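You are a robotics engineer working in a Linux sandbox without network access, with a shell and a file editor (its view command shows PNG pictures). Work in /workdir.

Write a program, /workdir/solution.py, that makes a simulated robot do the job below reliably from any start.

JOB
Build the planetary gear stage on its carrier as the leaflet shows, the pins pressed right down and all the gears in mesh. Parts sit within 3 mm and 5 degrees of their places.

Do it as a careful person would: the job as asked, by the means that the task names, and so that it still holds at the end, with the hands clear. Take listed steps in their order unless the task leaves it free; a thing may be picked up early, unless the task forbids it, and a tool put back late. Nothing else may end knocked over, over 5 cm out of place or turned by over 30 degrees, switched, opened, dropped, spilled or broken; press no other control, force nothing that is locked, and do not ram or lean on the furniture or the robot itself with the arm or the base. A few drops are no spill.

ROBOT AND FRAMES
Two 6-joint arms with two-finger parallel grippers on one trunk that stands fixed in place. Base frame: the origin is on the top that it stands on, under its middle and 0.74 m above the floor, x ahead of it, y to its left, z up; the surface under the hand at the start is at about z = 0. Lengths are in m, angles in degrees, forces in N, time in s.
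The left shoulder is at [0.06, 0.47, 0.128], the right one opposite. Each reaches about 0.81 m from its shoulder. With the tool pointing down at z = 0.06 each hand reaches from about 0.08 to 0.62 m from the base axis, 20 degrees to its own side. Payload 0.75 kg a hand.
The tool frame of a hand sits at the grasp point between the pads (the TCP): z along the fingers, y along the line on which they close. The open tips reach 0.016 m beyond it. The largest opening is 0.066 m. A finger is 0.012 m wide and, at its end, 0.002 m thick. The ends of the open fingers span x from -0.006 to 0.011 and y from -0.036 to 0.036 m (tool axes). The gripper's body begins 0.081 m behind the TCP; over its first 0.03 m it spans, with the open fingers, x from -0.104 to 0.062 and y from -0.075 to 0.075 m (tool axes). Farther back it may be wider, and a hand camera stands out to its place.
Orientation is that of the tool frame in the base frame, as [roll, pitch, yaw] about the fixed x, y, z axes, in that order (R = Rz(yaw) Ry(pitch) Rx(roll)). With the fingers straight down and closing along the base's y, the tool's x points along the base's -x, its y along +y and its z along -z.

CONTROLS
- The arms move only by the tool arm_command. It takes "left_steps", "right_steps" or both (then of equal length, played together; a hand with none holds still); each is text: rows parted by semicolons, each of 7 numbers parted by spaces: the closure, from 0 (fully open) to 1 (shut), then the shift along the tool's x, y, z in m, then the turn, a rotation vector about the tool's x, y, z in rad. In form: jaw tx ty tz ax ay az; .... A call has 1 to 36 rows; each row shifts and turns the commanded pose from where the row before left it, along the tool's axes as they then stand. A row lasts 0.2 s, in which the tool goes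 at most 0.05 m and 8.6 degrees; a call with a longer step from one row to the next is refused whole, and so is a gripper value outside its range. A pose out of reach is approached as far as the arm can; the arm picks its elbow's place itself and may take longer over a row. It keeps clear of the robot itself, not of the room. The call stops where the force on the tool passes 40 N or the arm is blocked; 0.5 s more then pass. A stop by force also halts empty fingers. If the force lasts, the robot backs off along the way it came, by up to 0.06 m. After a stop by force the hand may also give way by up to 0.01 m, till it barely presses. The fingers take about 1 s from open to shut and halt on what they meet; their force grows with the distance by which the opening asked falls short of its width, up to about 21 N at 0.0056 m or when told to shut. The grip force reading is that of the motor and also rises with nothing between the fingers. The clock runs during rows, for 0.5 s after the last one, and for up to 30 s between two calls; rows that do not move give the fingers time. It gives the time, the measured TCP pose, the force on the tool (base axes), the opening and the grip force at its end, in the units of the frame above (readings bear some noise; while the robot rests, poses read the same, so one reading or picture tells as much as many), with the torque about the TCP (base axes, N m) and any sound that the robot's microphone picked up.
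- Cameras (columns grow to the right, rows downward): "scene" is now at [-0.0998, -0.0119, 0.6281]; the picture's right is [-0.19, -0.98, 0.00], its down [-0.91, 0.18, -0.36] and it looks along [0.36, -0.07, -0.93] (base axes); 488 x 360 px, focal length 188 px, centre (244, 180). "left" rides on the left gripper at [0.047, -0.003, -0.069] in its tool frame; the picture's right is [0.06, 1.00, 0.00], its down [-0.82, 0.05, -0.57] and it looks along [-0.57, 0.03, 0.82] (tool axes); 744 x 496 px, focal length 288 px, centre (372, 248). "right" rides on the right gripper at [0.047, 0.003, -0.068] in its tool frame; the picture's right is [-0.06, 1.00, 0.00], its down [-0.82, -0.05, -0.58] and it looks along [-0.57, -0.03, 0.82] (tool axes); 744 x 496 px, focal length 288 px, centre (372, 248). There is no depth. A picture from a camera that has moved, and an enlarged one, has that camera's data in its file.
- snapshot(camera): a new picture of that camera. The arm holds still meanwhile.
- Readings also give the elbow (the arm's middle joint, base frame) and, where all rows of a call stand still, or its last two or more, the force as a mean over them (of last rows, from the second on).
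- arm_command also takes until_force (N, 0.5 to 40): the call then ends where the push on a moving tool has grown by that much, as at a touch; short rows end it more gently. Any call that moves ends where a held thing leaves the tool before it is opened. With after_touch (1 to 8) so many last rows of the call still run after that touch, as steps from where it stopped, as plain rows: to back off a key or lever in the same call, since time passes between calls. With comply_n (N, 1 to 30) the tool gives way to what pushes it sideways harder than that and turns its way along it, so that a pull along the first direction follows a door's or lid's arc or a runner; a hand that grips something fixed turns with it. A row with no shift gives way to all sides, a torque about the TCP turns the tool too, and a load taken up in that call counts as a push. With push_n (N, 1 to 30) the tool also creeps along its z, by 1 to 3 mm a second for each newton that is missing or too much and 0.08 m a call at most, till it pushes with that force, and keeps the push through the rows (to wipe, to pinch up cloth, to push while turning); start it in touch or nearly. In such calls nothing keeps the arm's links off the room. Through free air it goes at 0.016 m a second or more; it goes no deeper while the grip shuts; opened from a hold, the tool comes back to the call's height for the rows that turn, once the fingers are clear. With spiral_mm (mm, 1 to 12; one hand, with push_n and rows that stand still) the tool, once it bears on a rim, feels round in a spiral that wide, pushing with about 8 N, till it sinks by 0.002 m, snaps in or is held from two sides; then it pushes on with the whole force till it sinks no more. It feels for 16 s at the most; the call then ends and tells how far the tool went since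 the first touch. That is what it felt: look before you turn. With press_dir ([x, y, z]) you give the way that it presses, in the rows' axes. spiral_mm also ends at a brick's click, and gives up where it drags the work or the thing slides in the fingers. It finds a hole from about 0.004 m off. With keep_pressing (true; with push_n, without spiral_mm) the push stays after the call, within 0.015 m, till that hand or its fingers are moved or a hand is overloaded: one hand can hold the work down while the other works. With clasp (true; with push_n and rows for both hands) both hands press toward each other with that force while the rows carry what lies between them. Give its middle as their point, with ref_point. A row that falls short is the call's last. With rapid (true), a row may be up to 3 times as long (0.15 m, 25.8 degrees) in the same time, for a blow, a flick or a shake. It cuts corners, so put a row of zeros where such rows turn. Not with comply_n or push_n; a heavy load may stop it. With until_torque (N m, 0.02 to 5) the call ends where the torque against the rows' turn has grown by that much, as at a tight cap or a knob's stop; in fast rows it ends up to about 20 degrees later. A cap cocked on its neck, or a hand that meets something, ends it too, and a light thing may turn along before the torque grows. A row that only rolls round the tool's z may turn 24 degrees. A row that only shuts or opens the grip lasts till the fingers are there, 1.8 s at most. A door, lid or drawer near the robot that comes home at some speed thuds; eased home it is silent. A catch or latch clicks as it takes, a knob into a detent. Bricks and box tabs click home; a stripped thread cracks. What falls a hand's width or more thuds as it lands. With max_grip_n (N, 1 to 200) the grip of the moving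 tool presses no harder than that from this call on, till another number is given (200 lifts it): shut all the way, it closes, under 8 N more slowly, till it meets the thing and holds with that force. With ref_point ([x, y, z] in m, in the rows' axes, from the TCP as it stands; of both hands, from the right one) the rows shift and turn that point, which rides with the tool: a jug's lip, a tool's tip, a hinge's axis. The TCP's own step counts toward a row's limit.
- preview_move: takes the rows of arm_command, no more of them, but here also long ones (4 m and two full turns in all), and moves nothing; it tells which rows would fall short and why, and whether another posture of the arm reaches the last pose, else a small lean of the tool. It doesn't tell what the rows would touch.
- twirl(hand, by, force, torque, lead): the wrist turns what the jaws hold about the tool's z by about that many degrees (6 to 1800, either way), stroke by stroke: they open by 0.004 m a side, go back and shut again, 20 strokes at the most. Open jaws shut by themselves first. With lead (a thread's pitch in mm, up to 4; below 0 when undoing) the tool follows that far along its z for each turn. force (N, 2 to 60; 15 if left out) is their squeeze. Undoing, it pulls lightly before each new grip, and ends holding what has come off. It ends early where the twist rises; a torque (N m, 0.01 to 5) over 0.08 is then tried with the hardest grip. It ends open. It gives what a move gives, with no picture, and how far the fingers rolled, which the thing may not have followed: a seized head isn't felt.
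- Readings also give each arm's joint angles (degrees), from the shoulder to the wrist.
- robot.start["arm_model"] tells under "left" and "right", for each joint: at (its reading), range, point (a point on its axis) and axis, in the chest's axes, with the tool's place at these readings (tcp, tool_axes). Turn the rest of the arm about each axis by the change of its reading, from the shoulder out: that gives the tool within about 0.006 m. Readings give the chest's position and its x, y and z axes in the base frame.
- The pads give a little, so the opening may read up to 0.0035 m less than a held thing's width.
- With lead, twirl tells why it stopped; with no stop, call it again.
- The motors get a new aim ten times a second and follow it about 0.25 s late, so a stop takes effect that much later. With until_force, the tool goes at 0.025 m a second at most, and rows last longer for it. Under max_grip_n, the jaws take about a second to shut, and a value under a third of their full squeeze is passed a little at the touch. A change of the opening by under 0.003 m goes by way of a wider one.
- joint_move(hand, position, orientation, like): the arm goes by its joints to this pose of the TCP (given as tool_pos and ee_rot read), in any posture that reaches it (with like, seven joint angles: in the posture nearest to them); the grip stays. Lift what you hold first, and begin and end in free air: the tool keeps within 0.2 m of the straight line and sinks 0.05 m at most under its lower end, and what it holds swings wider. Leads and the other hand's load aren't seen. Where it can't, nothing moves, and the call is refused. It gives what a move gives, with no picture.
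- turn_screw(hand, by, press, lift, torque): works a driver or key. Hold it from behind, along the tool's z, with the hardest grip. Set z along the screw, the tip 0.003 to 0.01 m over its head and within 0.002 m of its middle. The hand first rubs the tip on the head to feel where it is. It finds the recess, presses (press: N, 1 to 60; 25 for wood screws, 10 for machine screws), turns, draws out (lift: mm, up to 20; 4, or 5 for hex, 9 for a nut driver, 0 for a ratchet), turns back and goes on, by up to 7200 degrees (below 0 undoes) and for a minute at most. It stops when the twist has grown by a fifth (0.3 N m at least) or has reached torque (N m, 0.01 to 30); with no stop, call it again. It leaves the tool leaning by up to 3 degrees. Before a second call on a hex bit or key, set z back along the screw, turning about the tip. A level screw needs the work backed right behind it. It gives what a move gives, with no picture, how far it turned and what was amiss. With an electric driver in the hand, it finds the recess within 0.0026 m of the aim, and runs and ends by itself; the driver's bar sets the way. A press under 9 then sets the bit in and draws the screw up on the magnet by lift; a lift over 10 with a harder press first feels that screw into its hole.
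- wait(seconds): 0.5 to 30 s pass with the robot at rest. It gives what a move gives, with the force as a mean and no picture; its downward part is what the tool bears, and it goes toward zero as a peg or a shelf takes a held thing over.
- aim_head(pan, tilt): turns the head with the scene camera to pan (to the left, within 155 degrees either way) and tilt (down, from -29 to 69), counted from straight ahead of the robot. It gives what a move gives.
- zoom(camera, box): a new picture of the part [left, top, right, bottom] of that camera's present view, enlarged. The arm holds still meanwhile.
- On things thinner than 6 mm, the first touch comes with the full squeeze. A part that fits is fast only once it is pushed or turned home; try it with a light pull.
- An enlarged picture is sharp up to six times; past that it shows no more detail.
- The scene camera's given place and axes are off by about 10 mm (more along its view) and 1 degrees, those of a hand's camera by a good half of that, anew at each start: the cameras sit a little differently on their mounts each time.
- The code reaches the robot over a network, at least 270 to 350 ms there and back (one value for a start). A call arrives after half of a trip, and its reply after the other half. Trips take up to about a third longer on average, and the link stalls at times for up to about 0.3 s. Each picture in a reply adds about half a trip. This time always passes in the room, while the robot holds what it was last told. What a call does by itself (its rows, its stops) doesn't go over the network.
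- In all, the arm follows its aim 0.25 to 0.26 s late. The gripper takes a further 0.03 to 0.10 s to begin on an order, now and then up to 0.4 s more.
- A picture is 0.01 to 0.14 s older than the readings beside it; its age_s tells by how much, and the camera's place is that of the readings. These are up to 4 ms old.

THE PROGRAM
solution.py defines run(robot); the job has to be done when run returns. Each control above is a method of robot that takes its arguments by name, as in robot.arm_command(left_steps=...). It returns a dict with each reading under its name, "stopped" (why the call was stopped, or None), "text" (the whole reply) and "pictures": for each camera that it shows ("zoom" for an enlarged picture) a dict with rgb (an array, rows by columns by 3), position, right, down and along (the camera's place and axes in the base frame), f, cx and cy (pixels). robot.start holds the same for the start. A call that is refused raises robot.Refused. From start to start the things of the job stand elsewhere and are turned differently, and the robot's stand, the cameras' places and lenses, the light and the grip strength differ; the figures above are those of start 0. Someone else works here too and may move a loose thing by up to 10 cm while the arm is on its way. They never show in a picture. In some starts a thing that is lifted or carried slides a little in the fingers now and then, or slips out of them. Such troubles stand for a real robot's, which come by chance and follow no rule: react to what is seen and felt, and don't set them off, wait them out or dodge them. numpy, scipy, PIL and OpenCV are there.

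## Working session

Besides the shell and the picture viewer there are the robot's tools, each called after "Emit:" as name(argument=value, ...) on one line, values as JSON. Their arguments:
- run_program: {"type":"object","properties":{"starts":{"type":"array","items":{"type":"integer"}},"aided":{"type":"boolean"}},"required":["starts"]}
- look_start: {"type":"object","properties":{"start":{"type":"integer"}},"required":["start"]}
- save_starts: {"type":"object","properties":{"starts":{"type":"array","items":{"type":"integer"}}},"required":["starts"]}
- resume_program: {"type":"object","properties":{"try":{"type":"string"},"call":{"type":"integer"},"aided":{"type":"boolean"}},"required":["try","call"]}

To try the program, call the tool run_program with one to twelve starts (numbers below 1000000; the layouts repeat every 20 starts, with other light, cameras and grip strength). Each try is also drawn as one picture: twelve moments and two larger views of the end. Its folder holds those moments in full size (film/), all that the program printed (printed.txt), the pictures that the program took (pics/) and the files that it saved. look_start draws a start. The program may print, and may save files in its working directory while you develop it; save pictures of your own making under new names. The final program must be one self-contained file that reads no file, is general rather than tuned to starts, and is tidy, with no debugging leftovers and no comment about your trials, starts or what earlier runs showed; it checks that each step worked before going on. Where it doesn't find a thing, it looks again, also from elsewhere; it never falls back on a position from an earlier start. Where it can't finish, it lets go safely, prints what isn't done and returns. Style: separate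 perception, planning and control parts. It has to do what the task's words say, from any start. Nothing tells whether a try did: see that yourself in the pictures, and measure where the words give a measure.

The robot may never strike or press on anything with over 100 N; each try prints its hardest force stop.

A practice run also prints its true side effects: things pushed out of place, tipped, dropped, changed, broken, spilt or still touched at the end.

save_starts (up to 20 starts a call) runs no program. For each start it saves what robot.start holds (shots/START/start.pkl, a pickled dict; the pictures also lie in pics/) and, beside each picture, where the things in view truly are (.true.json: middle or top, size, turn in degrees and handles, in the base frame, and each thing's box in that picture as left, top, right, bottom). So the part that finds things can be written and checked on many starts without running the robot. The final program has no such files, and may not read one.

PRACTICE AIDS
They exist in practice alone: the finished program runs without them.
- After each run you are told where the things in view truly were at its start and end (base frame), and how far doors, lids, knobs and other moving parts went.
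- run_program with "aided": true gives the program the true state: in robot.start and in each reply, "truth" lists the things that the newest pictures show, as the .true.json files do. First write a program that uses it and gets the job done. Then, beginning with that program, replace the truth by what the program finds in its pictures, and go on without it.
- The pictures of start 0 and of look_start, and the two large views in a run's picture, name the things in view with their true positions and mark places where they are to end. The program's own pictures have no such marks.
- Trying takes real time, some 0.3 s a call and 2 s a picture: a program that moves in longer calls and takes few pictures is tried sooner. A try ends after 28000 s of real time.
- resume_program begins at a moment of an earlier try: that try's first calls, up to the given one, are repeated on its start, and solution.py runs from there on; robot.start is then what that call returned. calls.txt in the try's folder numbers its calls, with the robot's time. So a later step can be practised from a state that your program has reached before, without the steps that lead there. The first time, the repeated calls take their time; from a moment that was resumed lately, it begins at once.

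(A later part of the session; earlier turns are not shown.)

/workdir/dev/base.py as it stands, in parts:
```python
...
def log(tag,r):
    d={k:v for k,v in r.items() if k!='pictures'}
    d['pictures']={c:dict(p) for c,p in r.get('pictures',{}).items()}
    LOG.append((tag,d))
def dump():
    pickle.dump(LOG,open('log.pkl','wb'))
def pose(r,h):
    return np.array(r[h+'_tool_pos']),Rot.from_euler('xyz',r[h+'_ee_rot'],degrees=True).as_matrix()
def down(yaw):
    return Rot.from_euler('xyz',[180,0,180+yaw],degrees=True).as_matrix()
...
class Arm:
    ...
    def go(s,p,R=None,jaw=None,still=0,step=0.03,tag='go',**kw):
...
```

Emit:
run_program(starts=[1])

```text
start 1: the program ran to its end; ended at 54 s after 48 calls; force stops 0; side effects: none; picture: runs/004_start1/film.png
truly, at the start (base frame, m): flanged bronze bush middle [0.014, 0.125, 0.008], turned -90.0 degrees; planet gear middle [0.013, -0.097, 0.007], turned -74.0 degrees; flanged bronze bush middle [-0.035, 0.134, 0.008], turned -53.0 degrees; planet gear middle [0.155, -0.215, 0.007], turned -91.0 degrees; flanged bronze bush middle [0.02, 0.169, 0.008], turned -110.0 degrees; planet gear middle [0.09, -0.25, 0.007], turned -43.0 degrees; sun gear shaft middle [0.215, -0.389, 0.036], turned -90.0 degrees; carrier plate middle [0.219, 0.238, 0.01], turned -95.0 degrees; ring gear middle [0.227, 0.1, 0.007], turned -101.0 degrees; planet pin middle [0.215, -0.251, 0.024], turned -90.0 degrees; planet pin middle [0.215, -0.293, 0.024], turned -90.0 degrees; planet pin middle [0.215, -0.335, 0.024], turned -90.0 degrees; steel parts dish middle [0.495, 0.43, 0.021], turned -90.0 degrees; paint brush middle [0.515, -0.51, 0.008], turned -76.0 degrees
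truly, at the end (base frame, m): flanged bronze bush middle [0.014, 0.125, 0.008], turned -90.0 degrees; planet gear middle [0.013, -0.097, 0.007], turned -74.0 degrees; flanged bronze bush middle [-0.035, 0.134, 0.008], turned -53.0 degrees; planet gear middle [0.155, -0.215, 0.007], turned -91.0 degrees; flanged bronze bush middle [0.02, 0.169, 0.008], turned -110.0 degrees; planet gear middle [0.09, -0.25, 0.007], turned -43.0 degrees; sun gear shaft middle [0.215, -0.389, 0.036], turned -90.0 degrees; carrier plate middle [0.219, 0.238, 0.01], turned -95.0 degrees; ring gear middle [0.227, 0.1, 0.007], turned -101.0 degrees; steel parts dish middle [0.495, 0.43, 0.021], turned -90.0 degrees; gear stage leaflet middle [0.455, 0.001, 0.133], turned -96.0 degrees
 0.0129 None [] 1.5s 33.0
go cmd [ 0.14  -0.038  0.1  ] err mm [ 2.5 -0.4 -3.4] rot [-0.8 -0.3 -0.2] F [1.9, 5.5, 1.6] w 0.0129 None [] 0.8s 34.1
go cmd [ 0.14  -0.039  0.1  ] err mm [ 2.5 -0.2 -4. ] rot [-0.9 -0.2 -0.2] F [0.9, 5.0, 0.8] w 0.0129 None [] 0.8s 35.2
go cmd [ 0.14 -0.04  0.1 ] err mm [ 2.2 -0.8 -6.5] rot [-1.2 -0.2 -0.2] F [0.6, 6.9, 0.8] w 0.0129 None [] 0.8s 36.2
go cmd [ 0.14  -0.04   0.101] err mm [ 2.1 -0.9 -7.6] rot [-1.2 -0.2 -0.2] F [0.3, 5.2, 0.9] w 0.0129 None [] 0.9s 37.4
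go cmd [ 0.14  -0.04   0.102] err mm [ 2.1 -1.1 -8.8] rot [-1.2 -0.2 -0.2] F [2.3, 8.8, 0.1] w 0.0129 None [] 1.3s 38.4
go cmd [ 0.14  -0.04   0.103] err mm [ 2.1 -1.3 -9.7] rot [-1.2 -0.2 -0.2] F [0.0, 4.9, -1.8] w 0.0129 None [] 0.9s 39.5
go cmd [ 0.14  -0.04   0.104] err mm [  2.   -2.  -10.5] rot [-1.3 -0.2 -0.2] F [0.4, 2.9, -1.7] w 0.0129 None [] 0.8s 40.5
go cmd [ 0.14  -0.04   0.105] err mm [  2.1  -3.2 -11.3] rot [-1.7 -0.1 -0.2] F [0.0, 1.6, -3.1] w 0.0129 None [] 0.9s 41.6
go cmd [ 0.14  -0.04   0.106] err mm [  2.1  -3.3 -12. ] rot [-1.7 -0.1 -0.2] F [0.9, 1.3, -4.0] w 0.0129 None [] 0.9s 42.6
go cmd [ 0.14  -0.04   0.105] err mm [  1.9  -3.3 -10.7] rot [-1.7 -0.1 -0.2] F [-0.3, -2.1, -4.0] w 0.0129 None [] 1.5s 43.7
go cmd [ 0.14  -0.04   0.104] err mm [ 2.  -3.1 -9.4] rot [-1.6 -0.1 -0.2] F [0.8, 1.9, -1.6] w 0.0129 None [] 0.9s 44.8
go cmd [ 0.14  -0.04   0.103] err mm [ 1.7 -2.6 -8.4] rot [-1.5 -0.1 -0.2] F [1.1, 4.7, -0.3] w 0.0129 None [] 0.8s 45.8
go cmd [ 0.14  -0.04   0.102] err mm [ 1.8 -2.3 -7.3] rot [-1.4 -0.1 -0.2] F [0.9, 3.0, -0.3] w 0.0129 None [] 0.8s 46.8
go cmd [ 0.14  -0.04   0.101] err mm [ 2.  -1.5 -6.3] rot [-1.1 -0.2 -0.2] F [1.1, 5.9, 0.5] w 0.0129 None [] 0.8s 47.9
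go cmd [ 0.14 -0.04  0.1 ] err mm [ 2.  -1.1 -5.3] rot [-1.  -0.2 -0.2] F [0.6, 4.3, 1.0] w 0.0129 None [] 1.4s 49.0
{'stopped': None, 'text': "right hand would fall short: row 6 (row 6: the arm would meet the robot's body; short by 0.018 m and 0.0 degrees; no clear posture reaches the last pose from here; it does with the tool turned by [0.0, 15.0, 0.0] degrees about the base axes)", 'right hand would fall short': "row 6 (row 6: the arm would meet the robot's body; short by 0.018 m and 0.0 degrees; no clear posture reaches the last pose from here; it does with the tool turned by [0.0, 15.0, 0.0] degrees about the base axes)", 'pictures': {}}
go cmd [ 0.14 -0.04  0.16] err mm [  2.1  -1.7 -14.3] rot [-2.2  -0.09 -0.3 ] F [0.1, 0.2, -4.1] w 0.0655 None [] 2.4s 52.9
```

```bash
cd /workdir/runs/004_start1; cut -c1-400 printed.txt | head -56; ls pics; python3 - <<'E'
from PIL import Image
import glob
fs=sorted(glob.glob('pics/*.png'))[3:]
M=Image.new('RGB',(744*2,496*3))
for i,f in enumerate(fs): M.paste(Image.open(f),((i%2)*744,(i//2)*496))
M.save('/workdir/pics/m.png')
E
```

```text
go cmd [ 0.2 -0.2  0.2] err mm [-0.7 -5.2 -1.2] rot [-0.92 -0.07 -0.1 ] F [-1.6, -5.1, -3.1] w 0.0661 None [] 1.8s 2.4
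clock: 2.4
left_tool_pos: [0.3968, 0.4695, 0.2742]
left_ee_rot: [179.8, -0.7, -180.0]
left_force: [0.6, 0.0, 1.7]
left_wrist_torque: [0.0, 0.1, 0.02]
left_gripper_width: 0.0661
left_finger_force: 0.1
left_joint angles: [0.2, -3.2, 0.0, 85.0, -0.2, 99.0, 0.1]
left_elbow: [0.103, 0.4699, 0.4312]
right_tool_pos: [0.1993, -0.2052, 0.1988]
right_ee_rot: [-179.3, -0.6, -135.1]
right_force: [-1.6, -5.1, -3.1]
right_wrist_torque: [-0.19, 0.17, -0.03]
right_gripper_width: 0.0661
right_finger_force: 0.1
right_joint angles: [62.6, -10.4, 0.0, 107.2, -0.5, 84.1, 17.7]
right_elbow: [0.0619, -0.466, 0.4339]
right joints allow a turn about the tool's z of: [150.0, -190.0]
chest position: [-0.0, -0.0002, 0.1278]
chest axes: [[1.0, 0.0, 0.0], [0.0, 1.0, 0.0], [0.0, 0.0, 1.0]]
head pan, tilt: [-0.9, 68.8]
go cmd [ 0.14 -0.04  0.16] err mm [ 1.5 -4.7 -2.4] rot [-0.7 -0.4 -0.4] F [-2.1, -8.2, -3.3] w 0.0661 None [] 1.7s 4.6
taken
go cmd [ 0.14 -0.04  0.1 ] err mm [ 1.7 -0.9  0.8] rot [-0.3 -0.4 -0.2] F [0.3, 1.7, 2.6] w 0.0661 None [] 1.1s 6.9
go cmd [ 0.14 -0.04  0.1 ] err mm [ 2.  -1.2 -0.5] rot [-0.3 -0.4 -0.2] F [0.3, 0.7, 2.6] w 0.0129 None [] 1.8s 10.0
go cmd [ 0.141 -0.04   0.1  ] err mm [ 0.9 -1.4 -1.4] rot [-0.4 -0.4 -0.2] F [0.4, -2.1, 0.7] w 0.0129 None [] 1.2s 12.1
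go cmd [ 0.142 -0.04   0.1  ] err mm [ 1.4 -1.6 -1.7] rot [-0.4 -0.4 -0.1] F [-0.9, -3.3, 1.4] w 0.0129 None [] 0.8s 13.1
go cmd [ 0.143 -0.04   0.1  ] err mm [ 0.4 -1.5 -2.2] rot [-0.5 -0.4 -0.1] F [-1.7, -7.1, -1.1] w 0.0129 None [] 0.8s 14.2
go cmd [ 0.144 -0.04   0.1  ] err mm [ 0.8 -1.8 -2.5] rot [-0.5 -0.3 -0.2] F [-1.3, -6.2, -0.3] w 0.0129 None [] 0.8s 15.2
go cmd [ 0.145 -0.04   0.1  ] err mm [ 1.3 -2.  -2.6] rot [-0.5 -0.3 -0.2] F [-1.4, -1.8, 0.5] w 0.0129 None [] 0.7s 16.3
go cmd [ 0.146 -0.04   0.1  ] err mm [ 0.6 -2.  -2.7] rot [-0.5 -0.3 -0.2] F [-1.7, -4.5, -1.5] w 0.0129 None [] 1.2s 17.3
go cmd [ 0.145 -0.04   0.1  ] err mm [ 1.6 -2.  -2.6] rot [-0.5 -0.3 -0.2] F [-0.2, -4.7, -0.4] w 0.0129 None [] 0.8s 18.4
go cmd [ 0.144 -0.04   0.1  ] err mm [ 2.6 -1.9 -2.6] rot [-0.5 -0.3 -0.2] F [-0.9, -5.0, -1.1] w 0.0129 None [] 0.8s 19.4
go cmd [ 0.143 -0.04   0.1  ] err mm [ 3.6 -1.9 -2.6] rot [-0.5 -0.3 -0.2] F [0.6, -3.4, -0.8] w 0.0129 None [] 0.8s 20.4
go cmd [ 0.142 -0.04   0.1  ] err mm [ 3.9 -1.8 -2.6] rot [-0.6 -0.3 -0.2] F [-1.2, -3.2, -0.4] w 0.0129 None [] 0.8s 21.5
go cmd [ 0.141 -0.04   0.1  ] err mm [ 3.5 -1.4 -2.8] rot [-0.6 -0.3 -0.2] F [-0.2, -3.2, -0.6] w 0.0129 None [] 1.3s 22.6
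go cmd [ 0.14 -0.04  0.1 ] err mm [ 3.6 -1.4 -2.8] rot [-0.6 -0.3 -0.2] F [0.0, -2.0, 0.6] w 0.0129 None [] 0.7s 23.6
go cmd [ 0.14  -0.039  0.1  ] err mm [ 2.9 -2.3 -2.6] rot [-0.6 -0.3 -0.2] F [0.3, -2.8, 1.0] w 0.0129 None [] 0.8s 24.6
go cmd [ 0.14  -0.038  0.1  ] err mm [ 2.8 -3.2 -2.6] rot [-0.6 -0.3 -0.2] F [-0.6, -7.3, -0.6] w 0.0129 None [] 0.8s 25.7
go cmd [ 0.14  -0.037  0.1  ] err mm [ 2.7 -3.6 -3.6] rot [-0.7 -0.3 -0.2] F [-0.8, -8.7, -1.8] w 0.0129 None [] 0.9s 26.8
go cmd [ 0.14  -0.036  0.1  ] err mm [ 2.7 -2.9 -3.4] rot [-0.7 -0.3 -0.2] F [-1.1, -8.1, -0.6] w 0.0129 None [] 1.3s 27.9
go cmd [ 0.14  -0.035  0.1  ] err mm [ 2.7 -3.7 -3.3] rot [-0.7 -0.3 -0.2] F [-1.8, -8.4, -1.9] w 0.0129 None [] 0.8s 28.9
go cmd [ 0.14  -0.034  0.1  ] err mm [ 2.6 -4.4 -3. ] rot [-0.7 -0.3 -0.2] F [-1.3, -8.9, -0.7] w 0.0129 None [] 0.8s 30.0
go cmd [ 0.14  -0.035  0.1  ] err mm [ 2.6 -3.2 -3. ] rot [-0.7 -0.3 -0.2] F [-0.8, -4.8, -0.7] w 0.0129 None [] 0.8s 31.0
go cmd [ 0.14  -0.036  0.1  ] err mm [ 2.6 -2.1 -3. ] rot [-0.7 -0.3 -0.2] F [-0.3, -0.6, 1.0] w 0.0129 None [] 0.8s 32.0
go cmd [ 0.14  -0.037  0.1  ] err mm [ 2.5 -1.1 -3.1] rot [-0.7 -0.3 -0.2] F [0.1, 2.8, 2.0] w 0.0129 None [] 1.5s 33.0
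go cmd [ 0.14  -0.038  0.1  ] err mm [ 2.5 -0.4 -3.4] rot [-0.8 -0.3 -0.2] F [1.9, 5.5, 1.6] w 0.0129 None [] 0.8s 34.1
go cmd [ 0.14  -0.039  0.1  ] err mm [ 2.5 -0.2 -4. ] rot [-0.9 -0.2 -0.2] F [0.9, 5.0, 0.8] w 0.0129 None [] 0.8s 35.2
go cmd [ 0.14 -0.04  0.1 ] err mm [ 2.2 -0.8 -6.5] rot [-1.2 -0.2 -0.2] F [0.6, 6.9, 0.8] w 0.0129 None [] 0.8s 36.2
go cmd [ 0.14  -0.04   0.101] err mm [ 2.1 -0.9 -7.6] rot [-1.2 -0.2 -0.2] F [0.3, 5.2, 0.9] w 0.0129 None [] 0.9s 37.4
go cmd [ 0.14  -0.04   0.102] err mm [ 2.1 -1.1 -8.8] rot [-1.2 -0.2 -0.2] F [2.3, 8.8, 0.1] w 0.0129 None [] 1.3s 38.4
go cmd [ 0.14  -0.04   0.103] err mm [ 2.1 -1.3 -9.7] rot [-1.2 -0.2 -0.2] F [0.0, 4.9, -1.8] w 0.0129 None [] 0.9s 39.5
go cmd [ 0.14  -0.04   0.104] err mm [  2.   -2.  -10.5] rot [-1.3 -0.2 -0.2] F [0.4, 2.9, -1.7] w 0.0129 None [] 0.8s 40.5
go cmd [ 0.14  -0.04   0.105] err mm [  2.1  -3.2 -11.3] rot [-1.7 -0.1 -0.2] F [0.0, 1.6, -3.1] w 0.0129 None [] 0.9s 41.6
go cmd [ 0.14  -0.04   0.106] err mm [  2.1  -3.3 -12. ] rot [-1.7 -0.1 -0.2] F [0.9, 1.3, -4.0] w 0.0129 None [] 0.9s 42.6
000_left.json
000_left.png
000_right.json
000_right.png
000_scene.json
000_scene.png
003_right.json
003_right.png
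004_scene.json
004_scene.png
006_right.json
006_right.png
008_right.json
008_right.png
009_zoom.json
009_zoom.png
056_right.json
056_right.png
```

View /workdir/pics/m.png

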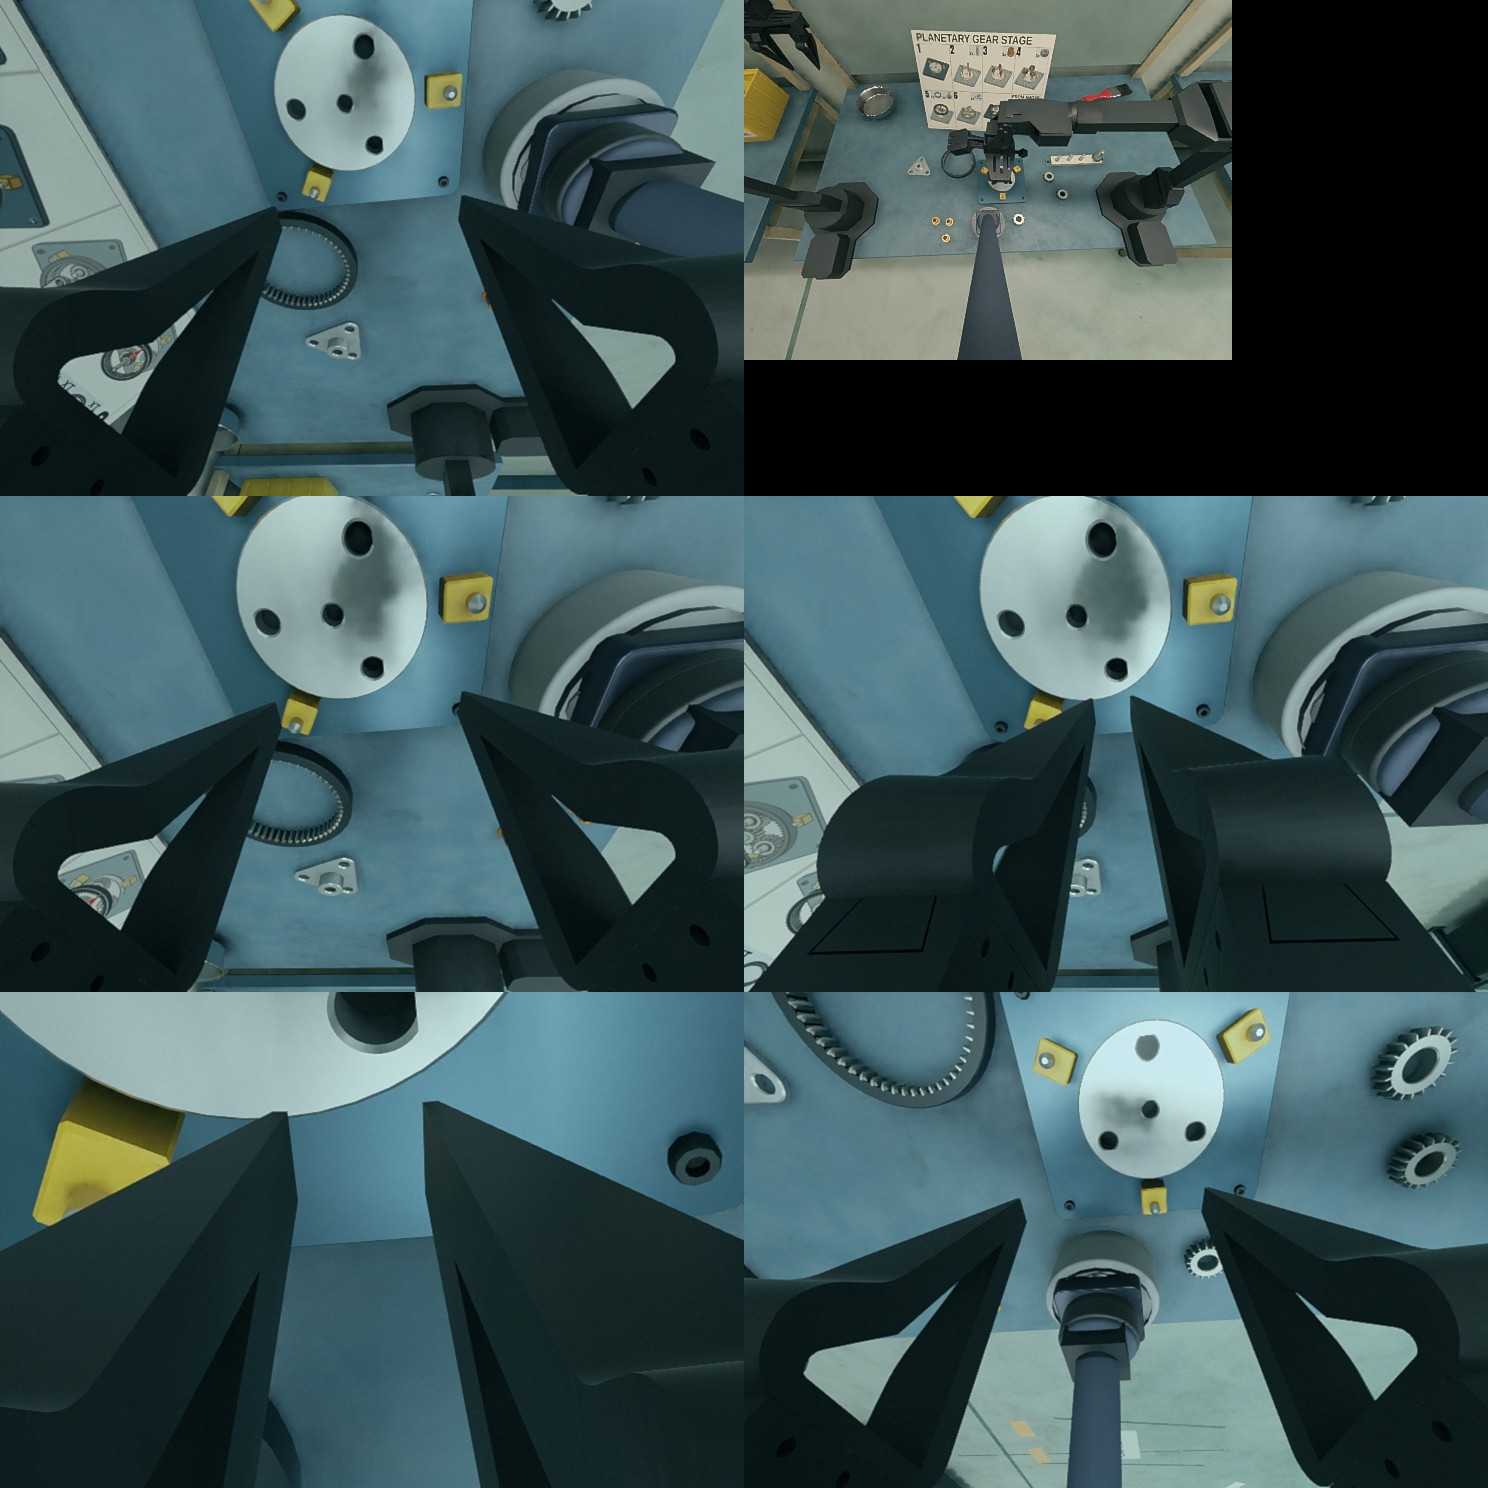

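```bash
cd /workdir; cat > dev/kin.py <<'E'
import numpy as np
from scipy.spatial.transform import Rotation as Rot
J=[0,1,3,4,5,6]
class Kin:
    def __init__(s,start,h):
        m=start['arm_model'][h]
        s.q0=np.radians(np.array(m['at'])[J]); s.pt=np.array(m['point'])[J]+[0,0,0.128]; s.ax=np.array(m['axis'])[J]
        s.ax/=np.linalg.norm(s.ax,axis=1)[:,None]
        s.p=np.array(m['tcp'])+[0,0,0.128]; s.R=Rot.from_matrix(np.array(m['tool_axes']).T).as_matrix()
    def fk(s,q,full=False):
        R=np.eye(3);t=np.zeros(3);P=[];A=[]
        for i in range(6):
            P.append(R@s.pt[i]+t);A.append(R@s.ax[i])
            r=Rot.from_rotvec(s.ax[i]*(q[i]-s.q0[i])).as_matrix()
            t=t+R@(s.pt[i]-r@s.pt[i]);R=R@r
        p=R@s.p+t
        if full: return p,R@s.R,np.array(P),np.array(A)
        return p,R@s.R
    def ik(s,p,R,q):
        q=np.array(q,float)
        for _ in range(30):
            a,B,P,A=s.fk(q,True)
            e=np.r_[p-a,Rot.from_matrix(R@B.T).as_rotvec()]
            Jm=np.c_[np.cross(A,a-P),A].T
            q+=np.linalg.solve(Jm.T@Jm+1e-8*np.eye(6),Jm.T@e)
            if np.abs(e).max()<1e-8:break
        return q
E
python3 - <<'E'
import sys;sys.path.insert(0,'dev')
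from base import *;from kin import *
np.set_printoptions(precision=2,suppress=True,linewidth=200)
L=pickle.load(open('runs/004_start1/log.pkl','rb'))
k=Kin(L[0][1],'right')
p,R,P,A=k.fk(np.zeros(6),True); print(p*1e3,R,P*1e3,A)
k2=Kin(L[0][1],'left')
p,R,P,A=k2.fk(np.zeros(6),True); print(p*1e3,R,P*1e3,A)
for t,r in L:
    if 'cmd' in r:
        q=np.radians(np.array(r['right_joint angles'])[J]);p,R=pose(r,'right')
        a,B=k.fk(q)
        qm=k.ik(p,R,q);qc=k.ik(*r['cmd'],q)
        print((a-p)*1e3,np.degrees(qm),np.degrees(qc-qm))
for t,r in L:
    for c,pc in r['pictures'].items():
        if c=='right':print({a:b for a,b in pc.items() if a!='rgb'})
print(L[3][1].keys())
E
```

```text
[ 119.57 -470.01  927.76] [[ 1. -0. -0.]
 [ 0.  1. -0.]
 [ 0.  0.  1.]] [[  60.   -470.     80.  ]
 [  60.   -470.    128.  ]
 [ 119.58 -469.95  428.02]
 [ 119.64 -469.97  628.04]
 [ 119.62 -470.02  728.04]
 [ 119.69 -470.02  832.75]] [[ 0.  0.  1.]
 [-0.  1.  0.]
 [-0.  1. -0.]
 [ 0. -0.  1.]
 [-0.  1.  0.]
 [ 0. -0.  1.]]
[119.48 470.02 927.66] [[ 1.  0. -0.]
 [-0.  1. -0.]
 [ 0.  0.  1.]] [[ 60.   470.    80.  ]
 [ 60.   470.   128.  ]
 [119.6  470.05 428.02]
 [119.6  470.02 628.  ]
 [119.59 469.96 727.95]
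 [119.52 469.98 832.66]] [[ 0.  0. -1.]
 [-0.  1.  0.]
 [-0.  1. -0.]
 [-0.  0. -1.]
 [-0.  1.  0.]
 [-0.  0. -1.]]
[-0.03  0.08 -0.2 ] [ 62.57 -10.46 107.23  -0.47  84.06  17.67] [ 0.02  0.39 -0.63  0.49 -0.54 -0.13]
[-0.22 -0.06 -0.45] [ 79.39  15.68  82.64  -0.53  82.34 -10.19] [ 0.07  0.36 -1.    0.52  0.02 -0.4 ]
[ 0.13 -0.52 -0.4 ] [ 79.42  18.64  89.35  -0.48  72.27 -10.28] [ 0.04  0.01  0.14  0.47 -0.38 -0.31]
[-0.14 -0.04  0.4 ] [ 79.37  18.68  89.56  -0.48  72.03 -10.32] [ 0.08 -0.02 -0.07  0.47 -0.13 -0.26]
[-0.05  0.11  0.54] [ 79.39  18.75  89.62  -0.5   71.99 -10.3 ] [-0.06 -0.07 -0.18  0.49 -0.07 -0.41]
[-0.06 -0.03  0.08] [ 79.19  18.79  89.63  -0.5   71.94 -10.6 ] [ 0.01 -0.07 -0.24  0.49 -0.01 -0.25]
[-0.07 -0.18 -0.19] [ 79.2   18.9   89.57  -0.52  72.   -10.58] [-0.13 -0.14 -0.23  0.51 -0.05 -0.39]
[ 0.02 -0.17  0.11] [ 78.97  18.92  89.59  -0.42  71.97 -10.74] [-0.03 -0.13 -0.3   0.41 -0.   -0.36]
[ 0.01 -0.32 -0.55] [ 78.77  18.95  89.57  -0.42  71.96 -10.94] [ 0.04 -0.12 -0.34  0.41  0.03 -0.29]
[-0.19  0.18  0.05] [ 78.74  18.96  89.57  -0.42  71.95 -10.98] [-0.05 -0.1  -0.39  0.41  0.06 -0.38]
[-0.19  0.18 -0.05] [ 78.74  18.96  89.56  -0.42  71.96 -10.98] [ 0.08 -0.13 -0.32  0.41  0.02 -0.25]
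[-0.19  0.08 -0.05] [ 78.74  18.97  89.53  -0.42  71.97 -10.98] [ 0.2  -0.18 -0.24  0.41 -0.01 -0.12]
[-0.19  0.08 -0.05] [ 78.74  18.97  89.53  -0.42  71.97 -10.98] [ 0.33 -0.22 -0.19  0.41 -0.03  0.  ]
[-0.24  0.13 -0.05] [ 78.84  19.03  89.44  -0.44  72.1  -10.87] [ 0.36 -0.31 -0.05  0.43 -0.17  0.03]
[ 0.41 -0.12  0.15] [ 79.03  19.06  89.43  -0.44  72.08 -10.68] [ 0.3  -0.38  0.01  0.43 -0.17 -0.03]
[-0.18  0.18  0.15] [ 79.14  19.03  89.48  -0.44  72.07 -10.57] [ 0.31 -0.38  0.02  0.43 -0.17 -0.02]
[-0.23  0.22 -0.05] [ 79.24  19.02  89.47  -0.43  72.1  -10.48] [ 0.24 -0.18 -0.24  0.43 -0.11 -0.09]
[-0.46  0.18 -0.06] [ 79.25  19.03  89.44  -0.43  72.11 -10.46] [ 0.25 -0.02 -0.5   0.43 -0.02 -0.08]
[-0.32 -0.25 -0.35] [ 79.29  19.26  89.3   -0.45  72.13 -10.42] [ 0.24 -0.07 -0.63  0.44  0.06 -0.1 ]
[ 0.   -0.22  0.39] [ 79.33  19.55  88.8   -0.45  72.33 -10.38] [ 0.22 -0.18 -0.41  0.44 -0.04 -0.11]
[-0.01 -0.47 -0.48] [ 79.33  19.58  88.74  -0.45  72.36 -10.38] [ 0.24 -0.03 -0.62  0.44  0.02 -0.09]
[ 0.22 -0.11  0.21] [ 79.35  19.61  88.63  -0.45  72.44 -10.36] [ 0.25  0.12 -0.79  0.44  0.04 -0.09]
[ 0.22 -0.31  0.21] [ 79.36  19.65  88.57  -0.45  72.46 -10.35] [ 0.22 -0.09 -0.46  0.44 -0.08 -0.12]
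[-0.54 -0.32 -0.55] [ 79.36  19.66  88.54  -0.45  72.47 -10.35] [ 0.19 -0.29 -0.15  0.44 -0.19 -0.14]
[-0.44 -0.32 -0.45] [ 79.37  19.67  88.56  -0.45  72.45 -10.34] [ 0.15 -0.48  0.11  0.44 -0.27 -0.18]
[-0.44 -0.02 -0.15] [ 79.37  19.69  88.58  -0.47  72.5  -10.33] [ 0.13 -0.68  0.37  0.46 -0.42 -0.21]
[ 0.22  0.14 -0.04] [ 79.32  19.66  88.75  -0.39  72.48 -10.41] [ 0.16 -0.83  0.47  0.38 -0.49 -0.15]
[ 0.13 -0.28 -0.5 ] [ 79.34  19.71  89.19  -0.44  72.29 -10.37] [ 0.11 -1.05  0.31  0.43 -0.4  -0.22]
[ 0.24 -0.12  0.36] [ 79.35  19.69  89.23  -0.44  72.26 -10.35] [ 0.1  -1.1   0.15  0.43 -0.2  -0.23]
[ 0.15 -0.43  0.07] [ 79.35  19.67  89.31  -0.44  72.21 -10.36] [ 0.11 -1.13 -0.03  0.43  0.02 -0.23]
[ 0.15 -0.23 -0.03] [ 79.34  19.63  89.35  -0.44  72.21 -10.36] [ 0.11 -1.15 -0.19  0.44  0.19 -0.22]
[ 0.18  0.13 -0.22] [ 79.35  19.55  89.44  -0.46  72.3  -10.35] [ 0.11 -1.13 -0.38  0.45  0.27 -0.23]
[-0.17 -0.04 -0.38] [ 79.29  19.59  89.34  -0.44  72.77 -10.42] [ 0.16 -1.23 -0.4   0.43 -0.03 -0.17]
[-0.23 -0.23  0.08] [ 79.29  19.55  89.34  -0.44  72.81 -10.42] [ 0.16 -1.25 -0.51  0.43  0.1  -0.17]
[0.07 0.28 0.27] [ 79.32  19.53  89.32  -0.44  72.85 -10.4 ] [ 0.14 -1.16 -0.38  0.43 -0.11 -0.19]
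[-0.03  0.08 -0.03] [ 79.3   19.48  89.32  -0.42  72.8  -10.42] [ 0.15 -1.06 -0.27  0.41 -0.22 -0.17]
[ 0.33 -0.08 -0.04] [ 79.34  19.5   89.29  -0.4   72.71 -10.38] [ 0.11 -1.02 -0.13  0.39 -0.31 -0.21]
[ 0.3  -0.03 -0.15] [ 79.33  19.49  89.29  -0.38  72.63 -10.4 ] [ 0.13 -0.95 -0.01  0.37 -0.39 -0.19]
[ 0.23 -0.15 -0.16] [ 79.34  19.44  89.36  -0.42  72.29 -10.37] [ 0.11 -0.84  0.02  0.42 -0.23 -0.22]
[ 0.35  0.14 -0.18] [ 79.35  19.45  89.35  -0.41  72.2  -10.38] [ 0.11 -0.79  0.15  0.4  -0.3  -0.21]
[-0.03 -0.27 -0.65] [  79.38   17.69   81.99   -0.54   82.46 -100.29] [ 0.09 -1.65 -0.34  0.5  -0.16 -0.29]
{'position': array([ 0.21, -0.39,  0.35]), 'right': array([ 0.06,  1.  , -0.01]), 'down': array([ 0.82, -0.05,  0.57]), 'along': array([ 0.57, -0.04, -0.82]), 'f': 287.6, 'cx': 372.0, 'cy': 248.0, 'age_s': 0.053}
{'position': array([ 0.14, -0.09,  0.23]), 'right': array([-1.  ,  0.07, -0.01]), 'down': array([0.05, 0.82, 0.57]), 'along': array([ 0.04,  0.56, -0.82]), 'f': 287.6, 'cx': 372.0, 'cy': 248.0, 'age_s': 0.043}
{'position': array([ 0.14, -0.09,  0.17]), 'right': array([-1.  ,  0.06, -0.01]), 'down': array([0.05, 0.82, 0.57]), 'along': array([ 0.04,  0.57, -0.82]), 'f': 287.6, 'cx': 372.0, 'cy': 248.0, 'age_s': 0.025}
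{'position': array([ 0.14, -0.09,  0.17]), 'right': array([-1.  ,  0.06, -0.01]), 'down': array([0.05, 0.82, 0.57]), 'along': array([ 0.04,  0.57, -0.82]), 'f': 287.6, 'cx': 372.0, 'cy': 248.0, 'age_s': 0.024}
{'position': array([ 0.19, -0.04,  0.21]), 'right': array([-0.07, -1.  ,  0.04]), 'down': array([-0.82,  0.07,  0.57]), 'along': array([-0.57,  0.01, -0.82]), 'f': 287.6, 'cx': 372.0, 'cy': 248.0, 'age_s': 0.038}
dict_keys(['stopped', 'text', 'taken', 'pictures'])
```

```bash
cd /workdir; cat dev/base.py dev/kin.py > solution.py; cat >> solution.py <<'E'
def run(robot):
    log('start',robot.start)
    rng=np.random.default_rng(1)
    C=np.array([0.14,-0.04,0])
    def snap(h,tag):
        r=robot.snapshot(camera=h);log(tag,r)
    for h,sg in (('right',1),('left',-1)):
        a=Arm(robot,h);k=Kin(robot.start,h)
        home=(a.p.copy(),a.R.copy())
        a.go([0.2,-0.2*sg,0.2],down(45*sg))
        for i in range(16):
            yaw=sg*rng.uniform(20,130)
            R=Rot.from_rotvec(np.radians(rng.uniform(-10,10,3))*[1,1,0]).as_matrix()@down(yaw)
            z=rng.uniform(0.07,0.17)
            p=C+[0,0,z]-R[:,0]*[1,1,0]*(0.03+0.1*(z-0.07))+rng.uniform(-0.015,0.015,3)*[1,1,0]
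            a.go(p,R,still=2);snap(h,'cal')
        R=down(80*sg);p=C+[0,0,0.11]-R[:,0]*0.03
        a.go(p,R,still=2);snap(h,'cal')
        q=k.ik(p,R,np.radians(np.array(a.r[h+'_joint angles'])[J]))
        for s in ([1,1,1,1,1,1],[-1,-1,-1,-1,-1,-1],[1,-1,1,-1,1,-1],[-1,1,-1,1,-1,1],[1,1,-1,-1,1,1],[-1,-1,1,1,-1,-1]):
            a.go(*k.fk(q+np.radians(s)*[3,2.5,2.5,4,4,4]),still=2)
            a.go(p,R,still=2,step=0.01);snap(h,'play')
        if h=='right':
            for nm,p,yaw in (('rack',[0.215,-0.30,0.10],0),('rack',[0.215,-0.30,0.10],90),('rack',[0.215,-0.36,0.11],45),('planet',[0.165,-0.195,0.06],60),('planet',[0.155,-0.215,0.05],60)):
                a.go([a.p[0],a.p[1],0.15]);a.go([p[0],p[1],0.15],down(yaw));a.go(p,still=2);snap(h,nm)
            r=robot.zoom(camera=h,box=[272,100,472,234]);log('z',r)
        else:
            for nm,p,yaw in (('ring',[0.24,0.06,0.12],-60),('ring',[0.25,0.08,0.09],-30),('plate',[0.23,0.22,0.07],-60),('plate',[0.24,0.238,0.08],0),('bush',[0.02,0.169,0.05],-90),('bush',[0.03,0.149,0.06],-60)):
                a.go([a.p[0],a.p[1],0.15]);a.go([p[0],p[1],0.15],down(yaw));a.go(p,still=2);snap(h,nm)
                if nm!='ring': r=robot.zoom(camera=h,box=[252,60,492,220]);log('z',r)
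        a.go([0.2,-0.2*sg,0.2],down(45*sg))
        a.go(*home)
    dump()
E
```

```text
(no output)
```

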